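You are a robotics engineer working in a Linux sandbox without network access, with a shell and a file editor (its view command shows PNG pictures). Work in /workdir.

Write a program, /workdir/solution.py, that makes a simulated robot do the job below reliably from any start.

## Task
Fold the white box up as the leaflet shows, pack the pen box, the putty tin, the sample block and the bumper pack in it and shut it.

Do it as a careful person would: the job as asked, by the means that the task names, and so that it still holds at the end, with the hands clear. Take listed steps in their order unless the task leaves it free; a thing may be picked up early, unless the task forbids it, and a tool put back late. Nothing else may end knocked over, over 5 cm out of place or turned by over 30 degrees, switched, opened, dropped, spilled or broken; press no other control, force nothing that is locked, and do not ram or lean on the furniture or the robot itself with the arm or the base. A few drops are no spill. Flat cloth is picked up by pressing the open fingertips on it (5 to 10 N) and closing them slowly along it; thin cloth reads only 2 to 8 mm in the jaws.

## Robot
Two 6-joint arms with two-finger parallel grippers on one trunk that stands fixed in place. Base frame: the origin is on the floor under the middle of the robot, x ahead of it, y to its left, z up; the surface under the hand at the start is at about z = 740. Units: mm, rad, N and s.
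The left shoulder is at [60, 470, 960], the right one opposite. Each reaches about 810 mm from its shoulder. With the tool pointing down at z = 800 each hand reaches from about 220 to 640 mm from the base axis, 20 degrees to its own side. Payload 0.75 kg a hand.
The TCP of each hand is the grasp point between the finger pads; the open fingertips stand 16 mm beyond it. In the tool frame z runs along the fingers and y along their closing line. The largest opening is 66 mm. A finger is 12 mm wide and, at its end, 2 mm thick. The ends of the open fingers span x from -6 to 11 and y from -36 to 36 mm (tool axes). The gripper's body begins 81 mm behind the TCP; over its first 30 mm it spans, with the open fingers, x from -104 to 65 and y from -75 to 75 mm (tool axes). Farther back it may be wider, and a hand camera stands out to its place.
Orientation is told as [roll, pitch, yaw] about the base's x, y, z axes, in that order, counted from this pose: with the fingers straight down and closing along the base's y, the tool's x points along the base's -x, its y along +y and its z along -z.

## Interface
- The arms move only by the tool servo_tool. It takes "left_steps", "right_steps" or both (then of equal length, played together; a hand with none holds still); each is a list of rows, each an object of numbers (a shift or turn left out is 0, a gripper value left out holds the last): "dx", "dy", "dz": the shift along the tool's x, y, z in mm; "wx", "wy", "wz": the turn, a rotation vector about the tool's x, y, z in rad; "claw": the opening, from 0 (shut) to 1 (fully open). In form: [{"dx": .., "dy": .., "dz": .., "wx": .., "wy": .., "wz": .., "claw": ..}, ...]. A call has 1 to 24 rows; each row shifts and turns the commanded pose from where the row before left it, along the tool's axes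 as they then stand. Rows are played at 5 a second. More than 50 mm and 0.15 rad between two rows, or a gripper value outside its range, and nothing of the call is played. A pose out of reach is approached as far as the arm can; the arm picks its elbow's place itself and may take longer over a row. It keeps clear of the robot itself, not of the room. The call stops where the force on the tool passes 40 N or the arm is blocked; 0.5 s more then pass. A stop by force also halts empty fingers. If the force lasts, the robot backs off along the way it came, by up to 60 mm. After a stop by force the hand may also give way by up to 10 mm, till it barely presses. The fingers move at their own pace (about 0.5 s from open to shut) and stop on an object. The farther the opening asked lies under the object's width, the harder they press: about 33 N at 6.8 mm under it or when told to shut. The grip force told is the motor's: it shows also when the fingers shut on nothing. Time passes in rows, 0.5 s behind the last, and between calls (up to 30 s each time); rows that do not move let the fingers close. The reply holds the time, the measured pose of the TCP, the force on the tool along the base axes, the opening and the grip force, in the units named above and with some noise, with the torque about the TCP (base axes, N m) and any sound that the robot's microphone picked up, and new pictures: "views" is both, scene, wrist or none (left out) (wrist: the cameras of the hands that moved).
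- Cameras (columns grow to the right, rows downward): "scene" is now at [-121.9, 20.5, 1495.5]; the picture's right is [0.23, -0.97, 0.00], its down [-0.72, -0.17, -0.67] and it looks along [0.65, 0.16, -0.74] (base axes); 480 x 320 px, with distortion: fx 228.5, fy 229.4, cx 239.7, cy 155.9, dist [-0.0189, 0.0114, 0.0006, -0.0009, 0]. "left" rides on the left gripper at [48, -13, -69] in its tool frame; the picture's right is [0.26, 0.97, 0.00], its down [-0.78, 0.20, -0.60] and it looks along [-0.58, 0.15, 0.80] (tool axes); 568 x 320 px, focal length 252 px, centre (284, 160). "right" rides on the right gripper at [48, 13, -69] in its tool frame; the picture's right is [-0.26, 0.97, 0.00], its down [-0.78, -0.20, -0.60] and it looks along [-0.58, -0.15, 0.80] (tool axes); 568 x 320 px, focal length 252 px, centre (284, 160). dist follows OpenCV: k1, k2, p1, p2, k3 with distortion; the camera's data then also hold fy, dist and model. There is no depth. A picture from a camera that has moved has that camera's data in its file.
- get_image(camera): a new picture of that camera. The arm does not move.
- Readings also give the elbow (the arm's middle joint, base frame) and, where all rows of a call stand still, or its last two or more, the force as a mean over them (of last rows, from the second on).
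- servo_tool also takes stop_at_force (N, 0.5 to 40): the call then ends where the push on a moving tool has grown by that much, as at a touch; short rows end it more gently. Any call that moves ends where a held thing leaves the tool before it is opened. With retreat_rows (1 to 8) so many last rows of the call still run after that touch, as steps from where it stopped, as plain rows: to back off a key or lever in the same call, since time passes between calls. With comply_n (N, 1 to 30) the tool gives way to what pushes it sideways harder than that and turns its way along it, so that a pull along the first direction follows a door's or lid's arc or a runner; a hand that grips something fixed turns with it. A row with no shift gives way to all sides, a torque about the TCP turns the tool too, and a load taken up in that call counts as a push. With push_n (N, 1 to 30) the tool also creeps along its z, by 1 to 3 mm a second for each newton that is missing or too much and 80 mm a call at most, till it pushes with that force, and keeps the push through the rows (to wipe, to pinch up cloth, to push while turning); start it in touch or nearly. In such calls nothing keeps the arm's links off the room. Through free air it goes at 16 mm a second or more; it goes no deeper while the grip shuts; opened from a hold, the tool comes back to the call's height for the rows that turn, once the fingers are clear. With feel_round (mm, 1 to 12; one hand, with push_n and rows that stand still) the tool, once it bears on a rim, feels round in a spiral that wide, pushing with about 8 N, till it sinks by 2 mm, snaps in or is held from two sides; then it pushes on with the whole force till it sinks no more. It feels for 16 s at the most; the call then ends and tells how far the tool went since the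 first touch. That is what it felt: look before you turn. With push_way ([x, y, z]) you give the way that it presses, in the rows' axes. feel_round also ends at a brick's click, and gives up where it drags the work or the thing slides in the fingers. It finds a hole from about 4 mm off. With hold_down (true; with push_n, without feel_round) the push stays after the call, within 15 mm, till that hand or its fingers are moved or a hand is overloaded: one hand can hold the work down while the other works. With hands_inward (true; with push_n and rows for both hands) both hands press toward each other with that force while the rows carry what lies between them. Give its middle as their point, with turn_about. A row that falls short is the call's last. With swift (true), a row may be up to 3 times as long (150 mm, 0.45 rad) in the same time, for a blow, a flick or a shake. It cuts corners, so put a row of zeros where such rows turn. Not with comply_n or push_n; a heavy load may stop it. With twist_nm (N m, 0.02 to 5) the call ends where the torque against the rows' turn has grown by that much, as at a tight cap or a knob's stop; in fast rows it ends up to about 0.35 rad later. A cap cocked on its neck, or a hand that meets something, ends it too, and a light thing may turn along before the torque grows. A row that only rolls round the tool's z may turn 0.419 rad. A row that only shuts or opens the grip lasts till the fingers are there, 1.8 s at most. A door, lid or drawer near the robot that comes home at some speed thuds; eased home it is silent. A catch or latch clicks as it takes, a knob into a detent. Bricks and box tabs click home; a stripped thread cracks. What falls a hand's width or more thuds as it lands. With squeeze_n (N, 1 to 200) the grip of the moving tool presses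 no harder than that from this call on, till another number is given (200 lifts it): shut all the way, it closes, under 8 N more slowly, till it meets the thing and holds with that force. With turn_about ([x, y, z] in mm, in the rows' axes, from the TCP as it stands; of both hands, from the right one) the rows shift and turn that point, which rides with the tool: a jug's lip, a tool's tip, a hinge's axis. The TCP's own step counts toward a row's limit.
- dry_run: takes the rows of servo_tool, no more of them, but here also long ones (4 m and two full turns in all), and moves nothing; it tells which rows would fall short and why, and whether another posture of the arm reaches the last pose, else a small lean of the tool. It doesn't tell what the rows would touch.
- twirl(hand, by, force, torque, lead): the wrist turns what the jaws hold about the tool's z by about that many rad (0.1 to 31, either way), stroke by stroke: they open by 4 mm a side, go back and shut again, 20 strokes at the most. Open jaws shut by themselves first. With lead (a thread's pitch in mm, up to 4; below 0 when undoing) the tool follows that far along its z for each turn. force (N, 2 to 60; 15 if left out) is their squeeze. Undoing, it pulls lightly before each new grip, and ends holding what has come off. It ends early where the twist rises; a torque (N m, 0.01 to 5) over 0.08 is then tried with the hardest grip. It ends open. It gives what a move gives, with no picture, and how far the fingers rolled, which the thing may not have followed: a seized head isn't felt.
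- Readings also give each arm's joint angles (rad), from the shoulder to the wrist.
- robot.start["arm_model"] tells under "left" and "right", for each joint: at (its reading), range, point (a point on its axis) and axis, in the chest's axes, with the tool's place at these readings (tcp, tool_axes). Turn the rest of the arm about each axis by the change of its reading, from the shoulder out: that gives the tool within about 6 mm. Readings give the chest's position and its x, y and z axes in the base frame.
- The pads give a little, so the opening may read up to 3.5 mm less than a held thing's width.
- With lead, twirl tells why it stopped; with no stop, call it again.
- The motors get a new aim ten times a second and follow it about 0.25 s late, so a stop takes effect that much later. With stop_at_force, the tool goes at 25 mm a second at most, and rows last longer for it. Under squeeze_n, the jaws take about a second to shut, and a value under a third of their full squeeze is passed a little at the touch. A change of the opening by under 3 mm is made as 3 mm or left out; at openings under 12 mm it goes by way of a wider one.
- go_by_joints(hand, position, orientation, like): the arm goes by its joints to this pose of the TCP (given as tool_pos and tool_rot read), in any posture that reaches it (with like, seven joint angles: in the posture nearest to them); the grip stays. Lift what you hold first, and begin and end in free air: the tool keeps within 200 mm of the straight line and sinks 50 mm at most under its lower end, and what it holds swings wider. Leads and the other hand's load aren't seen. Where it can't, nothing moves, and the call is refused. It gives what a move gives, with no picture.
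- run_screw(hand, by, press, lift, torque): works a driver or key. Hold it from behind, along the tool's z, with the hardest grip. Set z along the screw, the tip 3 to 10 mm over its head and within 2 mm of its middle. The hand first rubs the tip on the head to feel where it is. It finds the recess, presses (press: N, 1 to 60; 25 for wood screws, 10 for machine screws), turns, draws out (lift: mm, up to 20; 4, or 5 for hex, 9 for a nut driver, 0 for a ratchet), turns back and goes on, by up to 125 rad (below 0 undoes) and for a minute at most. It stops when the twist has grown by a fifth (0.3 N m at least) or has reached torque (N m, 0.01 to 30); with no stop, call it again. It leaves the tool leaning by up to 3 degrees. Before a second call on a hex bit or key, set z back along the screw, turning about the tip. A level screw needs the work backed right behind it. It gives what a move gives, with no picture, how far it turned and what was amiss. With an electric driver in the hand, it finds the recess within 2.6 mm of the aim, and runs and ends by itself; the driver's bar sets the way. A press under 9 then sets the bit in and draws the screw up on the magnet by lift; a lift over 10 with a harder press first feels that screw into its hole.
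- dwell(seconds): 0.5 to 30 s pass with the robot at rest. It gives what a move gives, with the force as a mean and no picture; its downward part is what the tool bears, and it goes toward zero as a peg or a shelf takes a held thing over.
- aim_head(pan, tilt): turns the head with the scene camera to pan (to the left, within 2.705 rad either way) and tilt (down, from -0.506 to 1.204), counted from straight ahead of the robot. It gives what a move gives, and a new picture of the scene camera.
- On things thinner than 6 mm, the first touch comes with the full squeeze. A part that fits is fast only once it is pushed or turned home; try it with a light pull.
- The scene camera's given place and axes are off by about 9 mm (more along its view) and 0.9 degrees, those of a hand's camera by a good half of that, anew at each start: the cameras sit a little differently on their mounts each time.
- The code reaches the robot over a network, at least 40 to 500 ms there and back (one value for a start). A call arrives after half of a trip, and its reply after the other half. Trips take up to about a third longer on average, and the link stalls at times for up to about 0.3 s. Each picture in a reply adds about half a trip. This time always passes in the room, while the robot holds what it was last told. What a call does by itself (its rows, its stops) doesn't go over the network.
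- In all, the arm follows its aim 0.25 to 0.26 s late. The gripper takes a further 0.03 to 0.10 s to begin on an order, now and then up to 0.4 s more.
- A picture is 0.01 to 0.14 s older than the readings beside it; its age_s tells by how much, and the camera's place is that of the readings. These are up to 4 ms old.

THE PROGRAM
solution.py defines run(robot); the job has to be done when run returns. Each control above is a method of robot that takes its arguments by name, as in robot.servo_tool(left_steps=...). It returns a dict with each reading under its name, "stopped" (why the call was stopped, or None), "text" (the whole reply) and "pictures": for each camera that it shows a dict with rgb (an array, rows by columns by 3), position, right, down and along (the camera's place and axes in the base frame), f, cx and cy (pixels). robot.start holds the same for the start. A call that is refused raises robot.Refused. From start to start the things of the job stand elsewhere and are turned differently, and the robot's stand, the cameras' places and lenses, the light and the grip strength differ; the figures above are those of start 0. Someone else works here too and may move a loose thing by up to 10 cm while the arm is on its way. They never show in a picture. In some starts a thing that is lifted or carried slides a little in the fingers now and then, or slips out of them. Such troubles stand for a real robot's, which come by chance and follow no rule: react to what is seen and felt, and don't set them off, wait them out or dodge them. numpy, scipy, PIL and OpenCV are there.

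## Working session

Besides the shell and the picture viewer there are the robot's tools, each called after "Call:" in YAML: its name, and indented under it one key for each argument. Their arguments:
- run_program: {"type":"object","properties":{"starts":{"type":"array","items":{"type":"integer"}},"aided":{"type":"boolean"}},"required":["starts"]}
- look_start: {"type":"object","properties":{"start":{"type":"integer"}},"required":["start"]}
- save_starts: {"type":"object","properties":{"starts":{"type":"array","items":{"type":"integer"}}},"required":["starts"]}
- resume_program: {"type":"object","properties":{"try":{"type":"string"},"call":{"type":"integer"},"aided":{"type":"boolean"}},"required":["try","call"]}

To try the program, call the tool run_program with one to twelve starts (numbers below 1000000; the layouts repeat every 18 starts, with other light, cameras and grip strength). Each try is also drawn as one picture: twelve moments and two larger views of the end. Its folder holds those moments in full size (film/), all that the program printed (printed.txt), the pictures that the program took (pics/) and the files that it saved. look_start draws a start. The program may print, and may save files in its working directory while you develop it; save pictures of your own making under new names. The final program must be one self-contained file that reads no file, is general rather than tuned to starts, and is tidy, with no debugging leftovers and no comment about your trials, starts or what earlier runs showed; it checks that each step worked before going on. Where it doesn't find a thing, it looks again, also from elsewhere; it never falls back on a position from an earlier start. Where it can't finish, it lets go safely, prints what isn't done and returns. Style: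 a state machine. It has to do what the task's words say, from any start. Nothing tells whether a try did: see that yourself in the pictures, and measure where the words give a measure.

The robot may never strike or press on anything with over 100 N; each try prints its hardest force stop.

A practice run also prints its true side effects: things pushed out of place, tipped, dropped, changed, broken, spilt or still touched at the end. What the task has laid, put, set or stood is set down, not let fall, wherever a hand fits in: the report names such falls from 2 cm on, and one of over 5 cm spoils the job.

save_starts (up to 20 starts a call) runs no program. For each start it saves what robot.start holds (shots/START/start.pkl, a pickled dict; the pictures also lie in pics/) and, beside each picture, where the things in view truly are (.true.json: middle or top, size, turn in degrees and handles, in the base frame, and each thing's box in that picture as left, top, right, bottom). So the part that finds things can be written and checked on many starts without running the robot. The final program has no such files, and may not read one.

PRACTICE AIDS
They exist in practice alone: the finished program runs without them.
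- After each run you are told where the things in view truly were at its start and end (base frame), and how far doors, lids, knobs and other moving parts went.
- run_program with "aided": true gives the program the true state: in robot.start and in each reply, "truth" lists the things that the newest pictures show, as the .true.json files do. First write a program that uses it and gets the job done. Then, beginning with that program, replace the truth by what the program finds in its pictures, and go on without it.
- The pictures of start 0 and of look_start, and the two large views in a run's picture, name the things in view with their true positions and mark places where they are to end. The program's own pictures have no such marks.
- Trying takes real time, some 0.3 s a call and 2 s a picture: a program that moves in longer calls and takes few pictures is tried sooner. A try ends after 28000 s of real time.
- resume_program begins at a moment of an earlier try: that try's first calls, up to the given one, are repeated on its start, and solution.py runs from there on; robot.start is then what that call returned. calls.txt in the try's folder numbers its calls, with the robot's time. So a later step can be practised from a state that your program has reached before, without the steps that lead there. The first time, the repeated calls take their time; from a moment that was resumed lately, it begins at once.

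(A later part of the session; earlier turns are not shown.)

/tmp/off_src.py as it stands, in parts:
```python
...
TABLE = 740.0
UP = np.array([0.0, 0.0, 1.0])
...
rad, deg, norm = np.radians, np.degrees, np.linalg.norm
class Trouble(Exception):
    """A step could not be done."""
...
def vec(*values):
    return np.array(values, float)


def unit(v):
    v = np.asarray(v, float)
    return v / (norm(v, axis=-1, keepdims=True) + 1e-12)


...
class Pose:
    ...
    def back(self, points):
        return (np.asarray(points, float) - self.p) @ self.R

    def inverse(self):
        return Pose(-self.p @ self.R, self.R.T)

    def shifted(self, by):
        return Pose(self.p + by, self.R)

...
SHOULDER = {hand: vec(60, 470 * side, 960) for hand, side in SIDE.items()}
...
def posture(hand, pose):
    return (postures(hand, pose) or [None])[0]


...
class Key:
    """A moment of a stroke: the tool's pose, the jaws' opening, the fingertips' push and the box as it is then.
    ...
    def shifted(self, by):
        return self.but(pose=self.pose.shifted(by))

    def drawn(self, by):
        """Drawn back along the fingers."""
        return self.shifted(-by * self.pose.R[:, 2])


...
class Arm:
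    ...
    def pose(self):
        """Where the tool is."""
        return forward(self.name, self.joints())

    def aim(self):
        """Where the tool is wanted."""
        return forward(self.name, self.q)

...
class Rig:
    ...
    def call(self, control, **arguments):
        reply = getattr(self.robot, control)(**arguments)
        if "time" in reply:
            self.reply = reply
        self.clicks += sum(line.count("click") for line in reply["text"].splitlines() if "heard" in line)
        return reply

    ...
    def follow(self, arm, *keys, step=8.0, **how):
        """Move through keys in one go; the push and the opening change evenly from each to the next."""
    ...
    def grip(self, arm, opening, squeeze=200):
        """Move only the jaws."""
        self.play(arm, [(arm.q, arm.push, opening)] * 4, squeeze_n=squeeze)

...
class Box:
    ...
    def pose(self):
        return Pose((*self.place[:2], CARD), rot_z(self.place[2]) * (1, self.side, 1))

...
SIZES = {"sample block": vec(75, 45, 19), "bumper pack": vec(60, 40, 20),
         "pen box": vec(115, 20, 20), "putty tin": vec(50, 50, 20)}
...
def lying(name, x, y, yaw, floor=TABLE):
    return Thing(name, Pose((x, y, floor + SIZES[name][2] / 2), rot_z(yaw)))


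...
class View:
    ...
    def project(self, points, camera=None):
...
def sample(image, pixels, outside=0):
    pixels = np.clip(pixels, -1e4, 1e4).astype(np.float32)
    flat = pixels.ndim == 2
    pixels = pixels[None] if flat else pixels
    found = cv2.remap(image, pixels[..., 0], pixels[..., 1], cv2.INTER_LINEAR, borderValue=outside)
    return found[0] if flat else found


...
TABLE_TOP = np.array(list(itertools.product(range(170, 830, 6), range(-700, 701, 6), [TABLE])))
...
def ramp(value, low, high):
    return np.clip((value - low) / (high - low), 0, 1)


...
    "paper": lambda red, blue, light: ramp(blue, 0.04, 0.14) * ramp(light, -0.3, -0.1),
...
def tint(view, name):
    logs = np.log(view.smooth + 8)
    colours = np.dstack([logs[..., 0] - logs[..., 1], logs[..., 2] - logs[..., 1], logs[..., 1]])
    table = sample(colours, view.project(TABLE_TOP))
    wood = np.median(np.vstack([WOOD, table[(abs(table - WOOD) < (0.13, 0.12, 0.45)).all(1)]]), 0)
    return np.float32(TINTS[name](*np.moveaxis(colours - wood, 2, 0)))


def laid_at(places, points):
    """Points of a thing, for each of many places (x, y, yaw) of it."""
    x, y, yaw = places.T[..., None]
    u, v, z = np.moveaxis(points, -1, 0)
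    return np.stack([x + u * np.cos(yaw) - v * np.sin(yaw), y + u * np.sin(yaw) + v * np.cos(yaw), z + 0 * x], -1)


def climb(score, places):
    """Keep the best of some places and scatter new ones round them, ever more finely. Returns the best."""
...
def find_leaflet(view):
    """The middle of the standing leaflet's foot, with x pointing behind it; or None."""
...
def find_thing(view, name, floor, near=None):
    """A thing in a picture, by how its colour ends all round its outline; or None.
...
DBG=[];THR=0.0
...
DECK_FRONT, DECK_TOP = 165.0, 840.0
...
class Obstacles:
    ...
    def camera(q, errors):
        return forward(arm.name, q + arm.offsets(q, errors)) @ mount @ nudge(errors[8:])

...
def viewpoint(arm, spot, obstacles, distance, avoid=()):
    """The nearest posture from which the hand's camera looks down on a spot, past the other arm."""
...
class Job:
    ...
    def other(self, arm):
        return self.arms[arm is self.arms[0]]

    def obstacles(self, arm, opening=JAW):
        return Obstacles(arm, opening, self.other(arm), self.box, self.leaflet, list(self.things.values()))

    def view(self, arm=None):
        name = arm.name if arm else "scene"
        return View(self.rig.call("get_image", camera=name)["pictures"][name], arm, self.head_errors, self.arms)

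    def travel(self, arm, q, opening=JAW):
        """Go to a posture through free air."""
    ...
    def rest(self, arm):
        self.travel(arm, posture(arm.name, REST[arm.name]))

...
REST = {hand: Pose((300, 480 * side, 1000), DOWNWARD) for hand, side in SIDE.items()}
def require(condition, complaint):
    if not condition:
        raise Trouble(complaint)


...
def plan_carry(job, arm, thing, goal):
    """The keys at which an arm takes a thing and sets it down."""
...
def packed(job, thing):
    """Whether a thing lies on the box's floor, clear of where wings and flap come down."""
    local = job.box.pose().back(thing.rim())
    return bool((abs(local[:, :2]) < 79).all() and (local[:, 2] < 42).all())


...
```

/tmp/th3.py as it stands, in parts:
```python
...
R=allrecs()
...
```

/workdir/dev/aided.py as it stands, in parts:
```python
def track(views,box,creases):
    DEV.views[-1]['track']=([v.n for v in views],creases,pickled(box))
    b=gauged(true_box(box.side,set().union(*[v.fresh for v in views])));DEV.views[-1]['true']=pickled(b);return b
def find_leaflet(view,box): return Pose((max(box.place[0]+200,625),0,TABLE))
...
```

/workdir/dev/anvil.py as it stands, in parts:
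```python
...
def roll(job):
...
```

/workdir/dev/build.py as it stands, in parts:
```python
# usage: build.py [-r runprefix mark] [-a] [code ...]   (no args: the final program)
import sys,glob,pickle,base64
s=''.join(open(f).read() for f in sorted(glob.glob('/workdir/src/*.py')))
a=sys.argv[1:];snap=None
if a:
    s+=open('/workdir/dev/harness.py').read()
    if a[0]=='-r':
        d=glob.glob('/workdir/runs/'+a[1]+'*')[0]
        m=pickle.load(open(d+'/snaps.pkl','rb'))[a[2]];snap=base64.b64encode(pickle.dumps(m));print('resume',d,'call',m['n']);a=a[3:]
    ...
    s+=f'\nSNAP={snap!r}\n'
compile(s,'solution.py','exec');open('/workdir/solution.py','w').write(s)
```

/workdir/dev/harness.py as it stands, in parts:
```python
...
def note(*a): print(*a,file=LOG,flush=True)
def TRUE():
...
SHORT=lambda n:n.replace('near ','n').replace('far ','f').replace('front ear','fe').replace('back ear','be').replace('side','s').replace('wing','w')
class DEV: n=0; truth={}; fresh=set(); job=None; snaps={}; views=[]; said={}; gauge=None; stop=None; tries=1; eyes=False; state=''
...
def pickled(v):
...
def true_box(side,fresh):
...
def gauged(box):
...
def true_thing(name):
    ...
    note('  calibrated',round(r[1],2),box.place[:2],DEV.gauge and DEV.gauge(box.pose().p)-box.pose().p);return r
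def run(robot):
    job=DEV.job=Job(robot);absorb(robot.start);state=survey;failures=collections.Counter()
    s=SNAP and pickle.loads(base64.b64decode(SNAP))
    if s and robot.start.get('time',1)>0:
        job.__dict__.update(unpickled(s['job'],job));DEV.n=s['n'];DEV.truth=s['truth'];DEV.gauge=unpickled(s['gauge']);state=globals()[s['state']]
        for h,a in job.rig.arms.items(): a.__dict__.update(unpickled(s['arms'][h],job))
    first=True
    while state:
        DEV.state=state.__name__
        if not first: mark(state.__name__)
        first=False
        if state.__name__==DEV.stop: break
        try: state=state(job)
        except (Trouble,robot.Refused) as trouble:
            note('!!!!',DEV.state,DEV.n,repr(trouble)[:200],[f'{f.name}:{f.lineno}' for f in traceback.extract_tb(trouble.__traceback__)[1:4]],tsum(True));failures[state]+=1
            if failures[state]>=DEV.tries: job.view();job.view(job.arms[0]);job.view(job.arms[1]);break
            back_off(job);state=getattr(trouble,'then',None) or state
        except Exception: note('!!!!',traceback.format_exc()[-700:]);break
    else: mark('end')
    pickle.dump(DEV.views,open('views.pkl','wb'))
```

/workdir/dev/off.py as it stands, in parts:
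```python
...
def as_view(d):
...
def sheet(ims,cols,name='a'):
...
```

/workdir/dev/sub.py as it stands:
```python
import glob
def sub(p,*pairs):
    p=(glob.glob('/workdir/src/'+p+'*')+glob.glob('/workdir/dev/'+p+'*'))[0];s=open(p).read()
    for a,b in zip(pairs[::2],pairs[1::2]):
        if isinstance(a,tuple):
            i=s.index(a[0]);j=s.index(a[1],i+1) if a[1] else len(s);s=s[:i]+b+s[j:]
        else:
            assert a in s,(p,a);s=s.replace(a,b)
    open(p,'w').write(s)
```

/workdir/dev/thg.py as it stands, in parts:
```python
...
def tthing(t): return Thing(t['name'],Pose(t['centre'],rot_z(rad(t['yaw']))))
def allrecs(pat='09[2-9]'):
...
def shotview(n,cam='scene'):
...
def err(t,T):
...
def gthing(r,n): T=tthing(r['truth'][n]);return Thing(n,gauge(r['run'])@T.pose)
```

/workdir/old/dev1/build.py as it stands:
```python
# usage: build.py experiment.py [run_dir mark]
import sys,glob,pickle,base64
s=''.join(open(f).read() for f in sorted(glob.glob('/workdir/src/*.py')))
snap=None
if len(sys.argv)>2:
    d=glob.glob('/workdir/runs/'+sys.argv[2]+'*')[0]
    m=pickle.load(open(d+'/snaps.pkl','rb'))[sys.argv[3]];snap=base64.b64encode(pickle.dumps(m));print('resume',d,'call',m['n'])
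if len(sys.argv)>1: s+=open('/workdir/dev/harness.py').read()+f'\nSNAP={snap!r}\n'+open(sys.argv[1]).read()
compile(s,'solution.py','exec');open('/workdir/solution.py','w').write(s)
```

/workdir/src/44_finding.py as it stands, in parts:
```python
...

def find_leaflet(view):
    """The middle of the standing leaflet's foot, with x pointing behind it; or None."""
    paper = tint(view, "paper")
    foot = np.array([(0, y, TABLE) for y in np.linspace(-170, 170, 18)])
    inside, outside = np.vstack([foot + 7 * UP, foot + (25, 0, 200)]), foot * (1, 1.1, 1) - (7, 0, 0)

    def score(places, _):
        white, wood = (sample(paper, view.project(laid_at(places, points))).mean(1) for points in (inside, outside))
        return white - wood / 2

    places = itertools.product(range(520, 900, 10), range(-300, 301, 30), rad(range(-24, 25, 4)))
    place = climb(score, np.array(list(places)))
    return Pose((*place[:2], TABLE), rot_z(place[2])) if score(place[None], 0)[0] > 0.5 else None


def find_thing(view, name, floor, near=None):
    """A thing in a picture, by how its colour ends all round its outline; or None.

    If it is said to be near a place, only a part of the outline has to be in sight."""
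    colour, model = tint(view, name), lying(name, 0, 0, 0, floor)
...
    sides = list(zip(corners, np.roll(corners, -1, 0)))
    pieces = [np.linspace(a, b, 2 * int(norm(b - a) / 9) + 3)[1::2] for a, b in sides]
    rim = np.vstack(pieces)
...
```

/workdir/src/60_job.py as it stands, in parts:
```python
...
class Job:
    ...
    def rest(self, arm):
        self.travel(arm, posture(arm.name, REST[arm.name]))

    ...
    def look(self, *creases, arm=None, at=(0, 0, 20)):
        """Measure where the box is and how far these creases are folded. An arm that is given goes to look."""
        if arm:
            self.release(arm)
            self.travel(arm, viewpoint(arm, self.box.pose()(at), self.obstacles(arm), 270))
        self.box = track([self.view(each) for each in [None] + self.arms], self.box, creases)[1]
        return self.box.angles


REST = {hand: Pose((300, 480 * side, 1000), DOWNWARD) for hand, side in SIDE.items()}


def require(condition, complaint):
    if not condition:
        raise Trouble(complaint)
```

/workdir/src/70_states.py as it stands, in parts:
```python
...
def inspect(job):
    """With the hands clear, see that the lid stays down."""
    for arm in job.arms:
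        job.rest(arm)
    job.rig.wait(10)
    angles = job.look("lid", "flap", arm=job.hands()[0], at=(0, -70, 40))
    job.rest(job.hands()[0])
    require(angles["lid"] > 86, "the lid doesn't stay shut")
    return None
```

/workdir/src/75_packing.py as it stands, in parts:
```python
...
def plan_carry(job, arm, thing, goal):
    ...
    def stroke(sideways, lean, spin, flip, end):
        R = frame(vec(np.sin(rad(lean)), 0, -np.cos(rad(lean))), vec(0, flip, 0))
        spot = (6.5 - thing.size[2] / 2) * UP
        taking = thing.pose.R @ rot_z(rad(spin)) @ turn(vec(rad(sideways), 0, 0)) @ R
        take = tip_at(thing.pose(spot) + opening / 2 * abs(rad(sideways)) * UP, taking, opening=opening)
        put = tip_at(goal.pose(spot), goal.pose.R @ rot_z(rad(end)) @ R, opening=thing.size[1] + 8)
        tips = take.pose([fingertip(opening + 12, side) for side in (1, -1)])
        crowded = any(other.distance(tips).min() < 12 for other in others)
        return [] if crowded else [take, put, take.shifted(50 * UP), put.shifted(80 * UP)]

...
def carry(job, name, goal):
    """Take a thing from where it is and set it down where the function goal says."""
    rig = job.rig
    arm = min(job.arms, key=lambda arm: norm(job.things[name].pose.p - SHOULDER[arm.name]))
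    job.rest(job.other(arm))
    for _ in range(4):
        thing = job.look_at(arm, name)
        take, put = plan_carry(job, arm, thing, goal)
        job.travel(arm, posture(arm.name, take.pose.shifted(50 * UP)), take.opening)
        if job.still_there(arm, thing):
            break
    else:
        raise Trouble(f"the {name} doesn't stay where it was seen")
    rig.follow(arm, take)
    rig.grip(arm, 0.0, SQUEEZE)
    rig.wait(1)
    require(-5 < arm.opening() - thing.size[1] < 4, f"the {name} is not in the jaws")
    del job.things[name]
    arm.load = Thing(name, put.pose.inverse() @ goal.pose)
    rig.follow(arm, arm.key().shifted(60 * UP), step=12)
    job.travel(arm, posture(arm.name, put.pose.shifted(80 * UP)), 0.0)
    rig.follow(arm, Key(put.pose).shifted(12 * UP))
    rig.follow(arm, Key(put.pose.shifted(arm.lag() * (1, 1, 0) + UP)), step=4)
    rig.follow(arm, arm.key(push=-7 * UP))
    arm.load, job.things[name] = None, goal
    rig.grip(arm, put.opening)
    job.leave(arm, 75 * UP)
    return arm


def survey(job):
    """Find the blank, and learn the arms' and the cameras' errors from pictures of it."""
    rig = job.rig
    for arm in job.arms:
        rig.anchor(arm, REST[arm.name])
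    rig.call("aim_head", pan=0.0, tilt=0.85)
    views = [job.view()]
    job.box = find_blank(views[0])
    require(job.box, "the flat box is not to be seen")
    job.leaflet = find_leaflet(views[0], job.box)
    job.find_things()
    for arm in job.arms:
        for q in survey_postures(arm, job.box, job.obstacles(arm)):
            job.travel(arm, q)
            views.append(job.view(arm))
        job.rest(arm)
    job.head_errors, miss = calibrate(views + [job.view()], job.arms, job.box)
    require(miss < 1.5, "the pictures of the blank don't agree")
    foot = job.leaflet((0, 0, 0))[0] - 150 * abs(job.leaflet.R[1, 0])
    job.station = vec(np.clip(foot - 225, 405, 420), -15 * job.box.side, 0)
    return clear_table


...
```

View /workdir/pics/a.png

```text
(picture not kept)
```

```bash
cd /workdir/dev; python3 - <<'E'
from sub import sub
sub('44_',('TINTS = {','def tint'),'''TINTS = {    # how strongly a colour is that of each thing, from its red, blue and light as against the table's wood
    "sample block": lambda red, blue, light: 3 * ramp(red + 0.45 * blue, -0.02, -0.17) * ramp(blue, 0.3, 0.2),
    "bumper pack": lambda red, blue, light: 3 * ramp(red, 0.06, 0.26) * ramp(red + 0.36 * blue, -0.01, 0.03),
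    "putty tin": lambda red, blue, light: 3 * ramp(blue, -0.08, -0.5) * ramp(red + 0.42 * blue, 0.03, -0.02),
    "pen box": lambda red, blue, light: 6 * ramp(blue - red, 0.18, 0.78) * ramp(blue, 0.05, 0.18),
    "paper": lambda red, blue, light: ramp(blue, 0.04, 0.14) * ramp(light, -0.3, -0.1),
}


''','(sample(colour, inner) - 1.6 * sample(colour, outer))','np.tanh(sample(colour, inner) - sample(colour, outer))')
E
cat >> /tmp/th3.py <<'E'
def g(i):
    r=R[i];v=as_view(r);out=[];o=v.open
    if 'check' in r or ('find' in r and i%2): return []
    for n in SIZES:
        T=gthing(r,n);v.open=o.copy();k=70 if r['state']=='survey' else 25
        P=T.pose(np.array(list(itertools.product((-1,1),(-1,1),(-1,1))))*(T.size/2+(k,k,0)))
        if (v.camera.back(P)[:,2]>10).all(): cv2.fillConvexPoly(v.open,cv2.convexHull(np.int32(v.project(P))),0)
        DBG.clear();t=find_thing(v,n,TABLE)
        if t: out.append((round(DBG[0][0],2),round(DBG[0][1],2),n,r['run'],r['n'],r['arm'],t.pose.p[:2].round()))
    return out
with mp.Pool(2) as p: O=sum(p.map(g,range(len(R))),[])
print('false:')
for n in SIZES:
  for s in (0,1): print(n,[(float('%.2f'%o[0]),*o[3:]) for o in sorted([o for o in O if o[2]==n and bool(o[5])==s],key=lambda o:-o[0])[:3]])
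E
OMP_NUM_THREADS=1 python3 /tmp/th3.py
```

```text
('check', 'bumper pack') 12 rms [1.65 2.53 0.46] str min/med 0.85 0.99 shown 0.71 t 0.02
('check', 'pen box') 9 rms [2.35 2.9  0.5 ] str min/med 0.65 1.0 shown 0.53 t 0.02
('check', 'putty tin') 9 rms [2.3  2.82 0.  ] str min/med 0.57 0.98 shown 0.83 t 0.02
('check', 'sample block') 11 rms [2.63 2.16 0.76] str min/med 0.99 0.99 shown 0.33 t 0.02
('find', 'bumper pack') 22 rms [2.66 2.58 2.44] str min/med 0.94 0.97 shown 1.0 t 0.18
('find', 'pen box') 22 rms [4.04 2.78 1.92] str min/med 0.63 0.73 shown 1.0 t 1.16
('find', 'putty tin') 22 rms [3.15 2.48 0.  ] str min/med 0.92 0.95 shown 1.0 t 0.04
('find', 'sample block') 22 rms [3.27 2.87 3.56] str min/med 0.77 0.93 shown 1.0 t 0.16
('findS', 'bumper pack') 15 rms [12.67 13.91  3.06] str min/med 0.89 0.97 shown 1.0 t 0.19
('findS', 'pen box') 15 rms [13.52 21.86  1.97] str min/med 0.57 0.75 shown 1.0 t 1.23
     BAD ('098_2', 5, array([-224.76,  220.66,    2.1 ,    0.53,    1.  ,    1.28]))
('findS', 'putty tin') 15 rms [12.95 18.98  0.  ] str min/med 0.93 0.96 shown 1.0 t 0.04
('findS', 'sample block') 15 rms [13.83 15.01  4.96] str min/med 0.73 0.88 shown 1.0 t 0.17
('thing', 'bumper pack') 12 rms [1.61 1.92 0.43] str min/med 0.95 0.99 shown 1.0 t 0.04
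('thing', 'pen box') 10 rms [3.46 3.   0.7 ] str min/med 0.5 0.72 shown 1.0 t 0.07
('thing', 'putty tin') 9 rms [2.18 2.71 0.  ] str min/med 0.58 0.98 shown 1.0 t 0.03
     BAD ('097_3', 507, array([ -3.54, -12.36,   0.  ,   0.09,   1.  ,   0.02]))
('thing', 'sample block') 11 rms [2.46 2.68 0.51] str min/med 0.95 0.98 shown 0.72 t 0.05
('thingB', 'bumper pack') 3 rms [1.02 1.97 0.76] str min/med 0.79 0.99 shown 1.0 t 0.03
('thingB', 'pen box') 3 rms [1.74 2.62 0.62] str min/med 0.73 0.83 shown 1.0 t 0.21
('thingB', 'putty tin') 3 rms [2.29 0.72 0.  ] str min/med 0.99 0.99 shown 1.0 t 0.03
('thingB', 'sample block') 3 rms [0.78 2.11 0.41] str min/med 0.85 0.92 shown 1.0 t 0.05
false:
sample block [(0.67, '097_12', 48, None, array([806., 717.])), (0.59, '097_12', 86, None, array([801., 712.])), (0.57, '094_0', 72, None, array([842., 701.]))]
sample block [(0.5, '097_12', 51, 'right', array([800., 717.])), (0.45, '097_19', 66, 'right', array([375., 182.])), (0.42, '098_4', 47, 'right', array([432., 675.]))]
bumper pack [(0.84, '097_12', 475, None, array([ 780., -534.])), (0.83, '094_0', 72, None, array([ 839., -536.])), (0.81, '097_12', 48, None, array([ 780., -534.]))]
bumper pack [(0.66, '098_6', 540, 'left', array([ 191., -294.])), (0.57, '098_2', 75, 'left', array([214.,  81.])), (0.54, '097_3', 472, 'right', array([ 237., -692.]))]
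pen box [(0.59, '092_3', 44, None, array([781., 323.])), (0.57, '094_3', 44, None, array([752., 195.])), (0.57, '097_19', 82, None, array([172., 567.]))]
pen box [(0.85, '098_6', 540, 'left', array([ 247., -318.])), (0.75, '092_3', 51, 'right', array([ 392., -166.])), (0.68, '097_3', 523, 'left', array([ 224., -276.]))]
putty tin [(0.78, '098_6', 71, None, array([ 596., -424.])), (0.75, '097_12', 48, None, array([812., 703.])), (0.74, '097_12', 86, None, array([789., 689.]))]
putty tin [(0.67, '097_12', 51, 'right', array([805., 720.])), (0.51, '097_12', 512, 'left', array([803., 699.])), (0.47, '097_12', 70, 'left', array([804., 701.]))]
```

```bash
cd /workdir/dev; python3 - <<'E'
from sub import sub
sub('44_','''lambda red, blue, light: 6 * ramp(blue - red, 0.18, 0.78) * ramp(blue, 0.05, 0.18),''',
'''lambda red, blue, light: (6 * ramp(blue - red, 0.18, 0.78) * ramp(blue, 0.05, 0.18)
                                         + 3 * ramp(light, -0.5, -1.3) * ramp(blue, -0.1, 0.03)),''',
'''lambda red, blue, light: 3 * ramp(red, 0.06, 0.26) * ramp(red + 0.36 * blue, -0.01, 0.03),''',
'''lambda red, blue, light: (3 * ramp(red, 0.06, 0.26) * ramp(red + 0.36 * blue, -0.01, 0.03)
                                             * ramp(blue, -0.05, -0.2)),''',
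'''TABLE_TOP = np.array(list(itertools.product(range(170, 830, 6), range(-700, 701, 6), [TABLE])))
''','''TABLE_TOP = np.array([(x, y, TABLE) for x in range(170, 780, 6) for y in range(-700, 701, 6)
                      if np.hypot(x - 60, abs(y) - 470) < 700])    # as far as the arms reach
''')
E
OMP_NUM_THREADS=1 python3 /tmp/th3.py | grep -v sample
cat > /tmp/lf.py <<'E'
exec(open('/workdir/dev/thg.py').read())
ims=[]
for n in range(18):
    v,T=shotview(n);L=find_leaflet(v);s=''
    if n==0: print([k for k in T if 'white' not in k])
    for k in T:
        if 'leaf' in k: s+=str((T[k]['centre'],T[k]['yaw']))
    for k in SIZES:
        DBG.clear();t=find_thing(v,k,TABLE);s+=' %s:%s/%.2f'%(k[:3],'%.0f'%norm(err(t,tthing(T[k]))[:2]) if k in T else '-',DBG[0][0] if DBG else 0)
    print(n,L and (L.p[:2].round(),round(deg(np.arcsin(L.R[1,0])))),s)
    im=v.rgb.copy()
    if L: cv2.polylines(im,[np.int32(v.project(L([(0,-180,0),(0,180,0),(54,180,270),(54,-180,270)])))],True,(255,0,0));u=int(v.project(L.p)[0]);ims.append(im[:200,max(u-110,0):u+110])
sheet(ims,6)
E
OMP_NUM_THREADS=1 python3 /tmp/lf.py
```

```text
('check', 'bumper pack') 12 rms [1.55 2.57 0.6 ] str min/med 0.8 0.99 shown 0.71 t 0.02
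('check', 'pen box') 9 rms [2.1  2.79 0.55] str min/med 0.99 1.0 shown 0.56 t 0.02
('check', 'putty tin') 9 rms [2.31 2.81 0.  ] str min/med 0.57 0.98 shown 0.83 t 0.02
('find', 'bumper pack') 22 rms [2.69 2.52 2.45] str min/med 0.95 0.98 shown 1.0 t 0.13
('find', 'pen box') 22 rms [2.99 3.59 1.21] str min/med 0.81 0.92 shown 1.0 t 0.97
('find', 'putty tin') 22 rms [3.11 2.5  0.  ] str min/med 0.92 0.95 shown 1.0 t 0.04
('findS', 'bumper pack') 15 rms [12.56 13.78  2.83] str min/med 0.92 0.97 shown 1.0 t 0.13
('findS', 'pen box') 15 rms [11.77 21.49  1.95] str min/med 0.8 0.93 shown 1.0 t 1.06
('findS', 'putty tin') 15 rms [12.92 19.15  0.  ] str min/med 0.93 0.96 shown 1.0 t 0.04
('thing', 'bumper pack') 12 rms [1.66 1.94 0.5 ] str min/med 0.94 0.99 shown 1.0 t 0.03
('thing', 'pen box') 10 rms [3.31 3.08 0.63] str min/med 0.65 0.92 shown 1.0 t 0.06
('thing', 'putty tin') 9 rms [2.16 2.75 0.  ] str min/med 0.58 0.98 shown 1.0 t 0.02
     BAD ('097_3', 507, array([ -3.54, -12.36,   0.  ,   0.09,   1.  ,   0.02]))
('thingB', 'bumper pack') 3 rms [1.42 2.02 0.66] str min/med 0.79 0.93 shown 1.0 t 0.03
('thingB', 'pen box') 3 rms [1.11 2.66 0.68] str min/med 0.8 0.82 shown 1.0 t 0.2
('thingB', 'putty tin') 3 rms [2.32 0.74 0.  ] str min/med 0.99 0.99 shown 1.0 t 0.02
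false:
bumper pack [(0.73, '098_6', 71, None, array([676., 702.])), (0.67, '097_10', 5, None, array([ 252., -434.])), (0.67, '098_6', 469, None, array([667., 695.]))]
bumper pack [(0.62, '098_2', 75, 'left', array([214.,  81.])), (0.55, '097_3', 472, 'right', array([ 237., -693.])), (0.5, '097_3', 523, 'left', array([ 196., -434.]))]
pen box [(0.74, '097_3', 44, None, array([ 197., -598.])), (0.73, '094_0', 5, None, array([ 207., -604.])), (0.73, '094_3', 44, None, array([ 201., -600.]))]
pen box [(0.87, '098_6', 540, 'left', array([ 248., -317.])), (0.77, '097_3', 523, 'left', array([ 212., -284.])), (0.67, '094_1', 72, 'right', array([286.,  42.]))]
putty tin [(0.74, '098_6', 71, None, array([ 596., -424.])), (0.67, '098_6', 5, None, array([ 587., -432.])), (0.65, '092_5', 5, None, array([ 495., -402.]))]
putty tin [(0.44, '098_6', 472, 'right', array([ 606., -430.])), (0.41, '094_1', 72, 'right', array([ 302., -351.])), (0.4, '098_4', 47, 'right', array([ 343., -271.]))]
['pen box', 'putty tin', 'sample block', 'bumper pack']
0 (array([744.,  28.]), 14)  sam:10/0.89 bum:12/0.99 pen:25/0.91 put:25/0.97
1 (array([714.,  -2.]), 14)  sam:23/0.82 bum:20/0.96 pen:49/0.95 put:49/0.97
2 (array([806.,  90.]), -14)  sam:5/0.93 bum:4/0.99 pen:634/0.84 put:19/0.96
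3 (array([772.,  93.]), 9)  sam:140/0.81 bum:21/0.98 pen:6/0.94 put:8/0.95
4 (array([687., -58.]), -9)  sam:18/0.92 bum:13/0.99 pen:1250/0.83 put:5/0.97
5 (array([754., -49.]), 18)  sam:140/0.80 bum:8/0.97 pen:8/0.92 put:11/0.94
6 (array([ 772., -132.]), -11)  sam:8/0.88 bum:7/0.95 pen:8/0.92 put:10/0.97
7 (array([650.,  69.]), 3)  sam:6/0.85 bum:6/0.96 pen:23/0.96 put:21/0.96
8 (array([ 668., -157.]), -17)  sam:6/0.76 bum:6/0.87 pen:4/0.90 put:4/0.97
9 (array([778., -90.]), 8)  sam:6/0.98 bum:7/0.98 pen:12/0.98 put:16/0.95
10 (array([ 757., -152.]), -16)  sam:21/0.97 bum:26/0.98 pen:701/0.77 put:24/0.95
11 (array([696., -66.]), 17)  sam:7/0.90 bum:6/0.80 pen:543/0.70 put:5/0.94
12 (array([629., 121.]), -4)  sam:9/0.97 bum:8/0.99 pen:11/0.94 put:11/0.96
13 (array([674., -37.]), -4)  sam:11/0.82 bum:11/0.99 pen:11/0.92 put:11/0.94
14 (array([ 692., -148.]), -3)  sam:12/0.97 bum:11/0.98 pen:9/0.94 put:9/0.91
15 (array([689.,  53.]), 16)  sam:780/0.33 bum:19/0.85 pen:21/0.92 put:23/0.93
16 (array([658., 145.]), -11)  sam:11/0.99 bum:10/0.99 pen:7/0.92 put:8/0.96
17 (array([661.,  55.]), 11)  sam:11/0.97 bum:11/0.99 pen:8/0.98 put:6/0.97
```

View /workdir/pics/a.png

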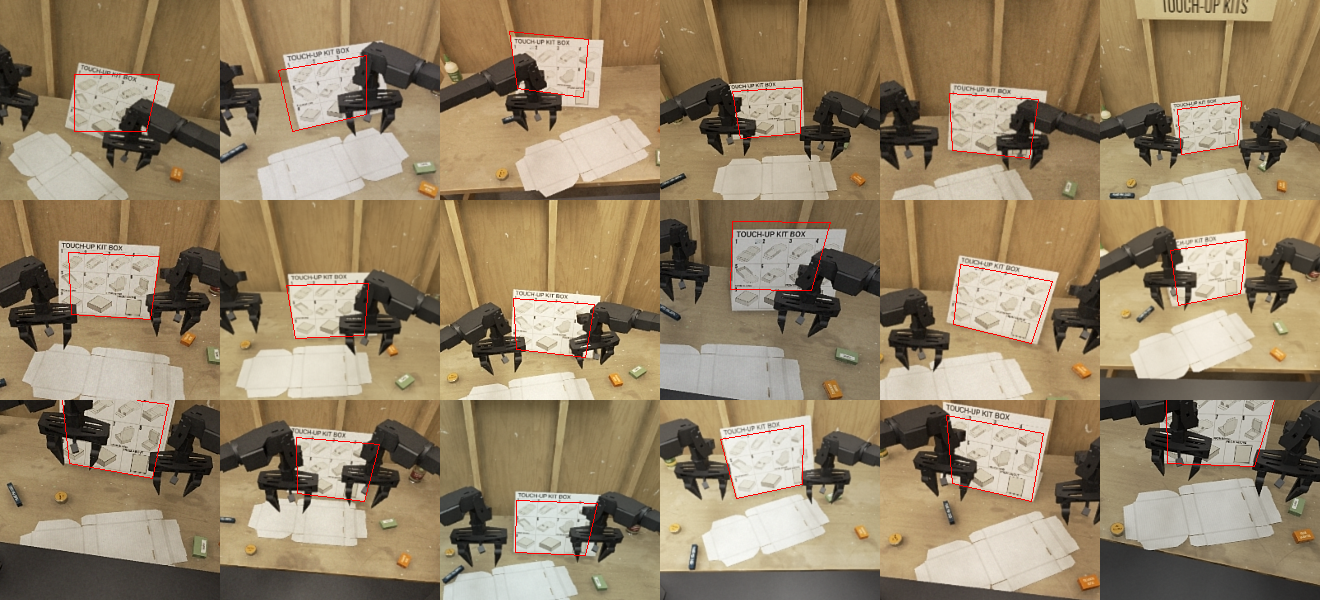

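```bash
cd /workdir/dev; python3 - <<'E'
from sub import sub
sub('44_',('WOOD = ','\n\ndef ramp'),'',
('    table = sample(colours','    return np.float32(TINTS'),'''    table = sample(colours, view.project(TABLE_TOP))
    table = table[table[:, 2] > np.log(0.5 * view.bright + 8)]
    wood = np.median(table[table[:, 1] <= np.median(table[:, 1])], 0) if len(table) else 0
''','ramp(blue, 0.04, 0.14) * ramp(light, -0.3, -0.1)','ramp(blue, 0.05, 0.13) * ramp(light, -0.7, -0.45)',
('    foot = np.array','    places = itertools'),'''    foot = np.array([(0, y, TABLE) for y in np.linspace(-185, 185, 18)])
    sides = np.array([(0.15 * z, y, TABLE + z) for y in (-185, 185) for z in range(30, 270, 40)])
    inside, outside = np.vstack([foot + 7 * UP, sides]), np.vstack([foot - (7, 0, 0), sides * (1, 1.2, 1)])

    def score(places, _):
        inner, outer = (view.project(laid_at(places, points)) for points in (inside, outside))
        return (sample(view.open, outer) * (sample(paper, inner) - sample(paper, outer))).mean(1)

''',
('    sides = list(zip(corners','    def contrast'),'''    parts, sides = np.linspace(0.12, 0.88, 1 if model.round else 8), np.roll(corners, -1, 0) - corners
    rim = np.vstack([corners + part * sides for part in parts])
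    outward = np.tile(np.cross(unit(sides), UP), (len(parts), 1))

''','> 0.5 else None','> 0.4 else None')
sub('40_','''        return cv2.resize(np.float32(~met.any(2)), (columns, rows))''','''        edge = vec(DECK_FRONT + 5, self.camera.p[1], DECK_TOP) - self.camera.p
        deck = (rays @ (np.cross((0, 1, 0), edge) @ self.camera.R) > 0) & (edge[2] < 0)
        return cv2.resize(np.float32(~(met.any(2) | deck)), (columns, rows))''',"the robot's own arms.","the robot's own arms and deck.")
sub('50_','- 200, local[:, 2] - 280','- 210, local[:, 2] - 320','0.2 * local','0.15 * local')
E
cat > /tmp/lf.py <<'E'
exec(open('/workdir/dev/thg.py').read())
ims=[]
V=[(r['run'],as_view(r),{}) for r in allrecs('09[478]') if r['state']=='survey']+[(n,*shotview(n)) for n in (7,8,9,11,13,14,15,16,17,2,4,10)]
for n,v,T in V:
    L=find_leaflet(v);s=''
    for k in SIZES:
        if T: DBG.clear();t=find_thing(v,k,TABLE);s+=' %s:%s/%.2f'%(k[:3],'%.0f'%norm(err(t,tthing(T[k]))[:2]) if k in T else '-',DBG[0][0] if DBG else 0)
    print(n,L and (*L.p[:2].round(),round(deg(np.arcsin(L.R[1,0])))),s)
    im=v.rgb.copy()
    if L: cv2.polylines(im,[np.int32(v.project(L([(0,-200,0),(0,200,0),(48,200,320),(48,-200,320)])))],True,(255,0,0));u=int(v.project(L.p)[0]);ims.append(im[:200,max(u-100,0):u+100])
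sheet(ims,6)
E
OMP_NUM_THREADS=1 python3 /tmp/th3.py | grep -v '^(.check'; OMP_NUM_THREADS=1 python3 /tmp/lf.py
```

```text
('find', 'bumper pack') 22 rms [2.55 2.59 2.34] str min/med 0.94 0.98 shown 1.0 t 0.14
('find', 'pen box') 22 rms [2.64 3.41 2.92] str min/med 0.8 0.95 shown 1.0 t 0.74
('find', 'putty tin') 22 rms [3.12 2.5  0.  ] str min/med 0.91 0.95 shown 1.0 t 0.03
('find', 'sample block') 22 rms [3.21 2.99 4.44] str min/med 0.79 0.94 shown 1.0 t 0.12
('findS', 'bumper pack') 15 rms [12.67 13.98  4.16] str min/med 0.9 0.98 shown 1.0 t 0.15
('findS', 'pen box') 15 rms [11.2  21.57  2.84] str min/med 0.74 0.96 shown 1.0 t 0.85
('findS', 'putty tin') 15 rms [12.93 19.1   0.  ] str min/med 0.92 0.95 shown 1.0 t 0.03
('findS', 'sample block') 15 rms [13.76 15.15  5.16] str min/med 0.77 0.89 shown 1.0 t 0.12
('thing', 'bumper pack') 12 rms [1.63 1.85 0.41] str min/med 0.93 0.99 shown 1.0 t 0.03
('thing', 'pen box') 10 rms [2.69 3.09 0.56] str min/med 0.65 0.86 shown 1.0 t 0.05
('thing', 'putty tin') 9 rms [2.18 2.77 0.  ] str min/med 0.55 0.98 shown 1.0 t 0.02
     BAD ('097_3', 507, array([99.  , 99.  , 99.  ,  0.08,  0.56,  0.02]))
('thing', 'sample block') 11 rms [2.27 2.77 0.76] str min/med 0.96 0.98 shown 1.0 t 0.04
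     BAD ('094_0', 56, array([99.  , 99.  , 99.  ,  0.99,  0.69,  0.04]))
('thingB', 'bumper pack') 3 rms [1.56 2.03 0.51] str min/med 0.75 0.9 shown 1.0 t 0.03
('thingB', 'pen box') 3 rms [1.45 2.82 0.58] str min/med 0.78 0.81 shown 1.0 t 0.12
('thingB', 'putty tin') 3 rms [2.37 0.77 0.  ] str min/med 0.99 0.99 shown 1.0 t 0.02
('thingB', 'sample block') 3 rms [0.8  2.12 1.01] str min/med 0.84 0.9 shown 1.0 t 0.04
false:
sample block [(0.41, '092_1', 5, None, array([341., 502.])), (0.36, '092_1', 69, None, array([328., 449.])), (0.36, '092_3', 44, None, array([440., 535.]))]
sample block [(0.39, '097_19', 66, 'right', array([375., 182.])), (0.34, '098_4', 47, 'right', array([431., 669.])), (0.29, '094_1', 72, 'right', array([ 282., -341.]))]
bumper pack [(0.68, '098_6', 5, None, array([660., 701.])), (0.66, '098_2', 72, None, array([236., 502.])), (0.66, '098_6', 71, None, array([676., 702.]))]
bumper pack [(0.62, '098_2', 75, 'left', array([212.,  80.])), (0.58, '097_3', 472, 'right', array([ 235., -696.])), (0.55, '098_6', 508, 'left', array([454., 697.]))]
pen box [(0.79, '098_19', 5, None, array([600., 687.])), (0.67, '092_5', 5, None, array([ 612., -694.])), (0.67, '098_4', 5, None, array([ 568., -657.]))]
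pen box [(0.89, '098_6', 540, 'left', array([ 248., -317.])), (0.74, '097_3', 523, 'left', array([ 215., -287.])), (0.57, '097_3', 66, 'right', array([ 571., -105.]))]
putty tin [(0.76, '098_6', 71, None, array([ 597., -424.])), (0.71, '092_5', 5, None, array([ 494., -402.])), (0.69, '098_6', 5, None, array([ 587., -431.]))]
putty tin [(0.46, '098_6', 540, 'left', array([444., -37.])), (0.45, '098_6', 472, 'right', array([ 605., -430.])), (0.41, '094_1', 72, 'right', array([ 302., -351.]))]
094_0 (679.0, 46.0, -12) 
094_1 (722.0, -64.0, 13) 
094_3 (769.0, 112.0, 9) 
094_5 (748.0, -36.0, 18) 
097_10 (757.0, -150.0, -16) 
097_12 (629.0, 122.0, -4) 
097_19 (708.0, -86.0, 12) 
097_3 (768.0, 112.0, 9) 
098_19 (707.0, -85.0, 13) 
098_2 (706.0, 44.0, -7) 
098_4 (683.0, -67.0, -10) 
098_6 (777.0, -106.0, -12) 
7 (650.0, 54.0, 4)  sam:6/0.88 bum:7/0.96 pen:22/0.97 put:21/0.96
8 (662.0, -173.0, -17)  sam:7/0.79 bum:8/0.84 pen:3/0.94 put:4/0.96
9 (655.0, -119.0, 10)  sam:6/0.99 bum:7/0.99 pen:12/0.98 put:15/0.94
11 (689.0, -48.0, 17)  sam:6/0.90 bum:6/0.77 pen:7/0.76 put:6/0.92
13 None  sam:11/0.86 bum:11/0.98 pen:11/0.94 put:10/0.94
14 (691.0, -157.0, -3)  sam:11/0.98 bum:11/0.98 pen:9/0.96 put:9/0.90
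15 (695.0, 25.0, 17)  sam:782/0.34 bum:19/0.85 pen:21/0.92 put:22/0.92
16 (658.0, 148.0, -10)  sam:11/0.99 bum:10/0.99 pen:7/0.89 put:8/0.96
17 (655.0, 69.0, 12)  sam:12/0.96 bum:11/0.99 pen:7/0.96 put:7/0.96
2 (704.0, 42.0, -7)  sam:5/0.97 bum:4/0.99 pen:271/0.54 put:19/0.95
4 (684.0, -68.0, -10)  sam:18/0.93 bum:14/0.99 pen:9/0.83 put:5/0.96
10 (759.0, -144.0, -16)  sam:21/0.98 bum:27/0.97 pen:794/0.86 put:24/0.94
```

View /workdir/pics/a.png

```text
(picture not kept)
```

```bash
cd /workdir/dev; python3 - <<'E'
from sub import sub
sub('44_',('def find_thing(',None),'''def find_thing(view, name, floor, spots=TABLE_TOP, near=None):
    """A thing that lies at one of these spots, by how its colour ends all round its outline; or None.

    If it is said to be near a place, only a part of the outline has to be in sight."""
    colour, model = tint(view, name), lying(name, 0, 0, 0, floor)
    corners = model.rim() * (0.85, 0.85, 1) if model.round else model.rim()
    parts, sides = np.linspace(0.12, 0.88, 1 if model.round else 8), np.roll(corners, -1, 0) - corners
    rim = np.vstack([corners + part * sides for part in parts])
    outward = np.tile(np.cross(unit(sides), UP), (len(parts), 1))
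    clutter = np.float32(view.value < 0.4 * view.bright) * (view.open / 3 if view.arm else 1)

    def contrast(places, margin):
        points = laid_at(places, rim)
        normals, rays = laid_at(places * (0, 0, 1), outward), view.camera.p - points
        if not model.round:
            points[(normals * rays).sum(2) > 0, 2] = floor
        margin = np.maximum(margin, 1.3 * norm(rays, axis=2, keepdims=True) / view.focal[0])
        inner, outer, around = (view.project(points + by * normals) for by in (-margin, margin, 22))
        shown = sample(view.open, inner) * sample(view.open, outer)
        step = np.tanh(sample(colour, inner) - sample(colour, outer))
        return (shown * step - sample(clutter, around)).mean(1), shown.mean(1)

    def score(places, margin):
        strayed = norm((places - near.place()) * (1, 1, 30), axis=1) if near else 0
        return contrast(places, margin)[0] - strayed / 300

    if near:
        places = near.place()[None]
    else:
        spots = spots[sample(cv2.dilate(colour, np.ones((5, 5))) * view.open, view.project(spots + 17 * UP)) > 0.5]
        places = np.vstack([spots * (1, 1, 0) + (0, 0, rad(yaw)) for yaw in range(0, 1 if model.round else 180, 15)])
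    if not len(places):
        return None
    place = climb(score, places)
    (strength,), (shown,) = contrast(place[None], 1.5)
    return lying(name, *place, floor) if shown > (0.25 if near else 0.65) and strength > 0.6 * shown else None
''')
sub('60_','''        return self.box.angles

''','''        return self.box.angles

    def find_blank(self):
        view = self.view()
        blank = find_blank(view)
        require(blank, "the flat box is not to be seen")
        self.box = track([view], blank, ())[1]

    def floor(self, spot):
        return TABLE + 3 * bool((abs(self.box.pose().back(spot)[:2]) < 92).all())

    def nearer(self, spot):
        return min(self.arms, key=lambda arm: norm(spot - SHOULDER[arm.name]))

    def peer(self, arm, spot, distance, avoid=()):
        self.rest(self.other(arm))
        self.travel(arm, viewpoint(arm, spot, self.obstacles(arm), distance, avoid))
        return self.view(arm)

    def find_things(self, *names):
        """Find things with the scene camera; what it doesn't show, the hands look for."""
        def views():
            yield self.view()
            for spot in [self.box.pose().p] + [vec(x, y, TABLE) for y in (450, 250, -250, -450) for x in (330, 540)]:
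                yield self.peer(self.nearer(spot), spot, 330)

        for view in views():
            found = {name: find_thing(view, name, TABLE) for name in names}
            self.things.update({name: thing for name, thing in found.items() if thing})
            names = [name for name in names if not found[name]]
            if not names:
                return
        raise Trouble(f"the {names[0]} is not to be seen")

    def look_at(self, arm, name):
        """See a thing from close by, from one place after another."""
        tried = []
        for distance in (220, 280, 250, 330):
            spot = self.things[name].pose.p
            view = self.peer(arm, spot, distance, tried)
            tried.append(arm.q)
            thing = find_thing(view, name, self.floor(spot), TABLE_TOP[norm(TABLE_TOP - spot, axis=1) < 150])
            if thing:
                self.things[name] = thing
                return thing
        raise Trouble(f"the {name} is not where it was seen")

''','''        self.travel(arm, posture(arm.name, REST[arm.name]))''','''        if norm(arm.aim().p - REST[arm.name].p) > 1:
            self.travel(arm, posture(arm.name, REST[arm.name]))''')
sub('75_',('    arm = min(job.arms','    rig.grip(arm, 0.0, SQ'),'''    arm = job.nearer(job.things[name].pose.p)
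    for _ in range(4):
        thing = job.look_at(arm, name)
        take, put = plan_carry(job, arm, thing, goal)
        job.travel(arm, posture(arm.name, take.drawn(55).pose), take.opening)
        seen = find_thing(job.view(arm), name, job.floor(thing.pose.p), near=thing)
        if seen:
            break
    else:
        raise Trouble(f"the {name} doesn't stay where it was seen")
    take = Key(seen.pose @ thing.pose.inverse() @ take.pose)
    rig.follow(arm, take.drawn(30), take)
''','take.shifted(50 * UP), put','take.drawn(55), put','where the function goal says','at a goal',
('    rig.call("aim_head"','    for arm in job.arms:\n        for q'),'''    for pan, tilt in (0.0, 0.85), (0.3, 0.95), (-0.3, 0.95):
        rig.call("aim_head", pan=pan, tilt=tilt)
        views = [job.view()]
        job.box, job.leaflet = find_blank(views[0]), find_leaflet(views[0])
        if job.box and job.leaflet:
            break
    else:
        raise Trouble("the flat box and its leaflet are not to be seen")
    job.find_things(*SIZES)
''','''    foot = job.leaflet''','''    job.leaflet = find_leaflet(job.view()) or job.leaflet
    foot = job.leaflet''','''    job.find_things()
    first''','''    job.find_things(*SIZES)
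    first''','''    job.find_things()
    for name, (x''','''    job.find_things(*(name for name in SIZES if name not in job.things or not packed(job, job.things[name])))
    for name, (x''')
sub('harness','def run(robot):','''_track=track
def track(views,box,creases):
    s,b=_track(views,box,creases);DEV.views[-1]['track']=([v.n for v in views],creases,pickled(box));DEV.views[-1]['fit']=pickled(b);t=''
    if DEV.gauge:
        fresh=set().union(*[v.fresh for v in views]);T=gauged(true_box(box.side,fresh));DEV.views[-1]['true']=pickled(T)
        t='e%.1f,%.1f,%.1f '%(*T.pose().back(b.pose().p)[:2],deg(b.place[2]-T.place[2]))+' '.join(f"{SHORT(v)}:{b.angles[v]:.0f}/{T.angles[v]:.0f}" for k,v in TRUE().items() if 'white box '+k in fresh and abs(b.angles[v]-T.angles[v])>(4 if v in creases else 7))
    else: t='%.0f,%.0f,%.0f '%(*b.place[:2],deg(b.place[2]))+' '.join(f"{SHORT(v)}={b.angles[v]:.0f}" for v in creases)
    note('  look s%.0f'%s,t);return s,b
_find=find_thing
def find_thing(view,name,floor,spots=TABLE_TOP,near=None):
    t=_find(view,name,floor,spots,near);DEV.views[-1]['check' if near else 'thing' if view.arm else 'find']=name
    if view.arm or not t or (name in DEV.truth and DEV.gauge and norm(t.pose.p-true_thing(name).pose.p)>12): note('  see',name[:3],'near'*bool(near),t and (t.pose.p-(true_thing(name).pose.p if name in DEV.truth else 0))[:2])
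    return t
def run(robot):''')
sub('aided',"pickled(b);return b","pickled(b);return 99,b",('def find_leaflet',None),'')
E
cd ..; python3 dev/build.py "DEV.tries=1"
```

```text
(no output)
```

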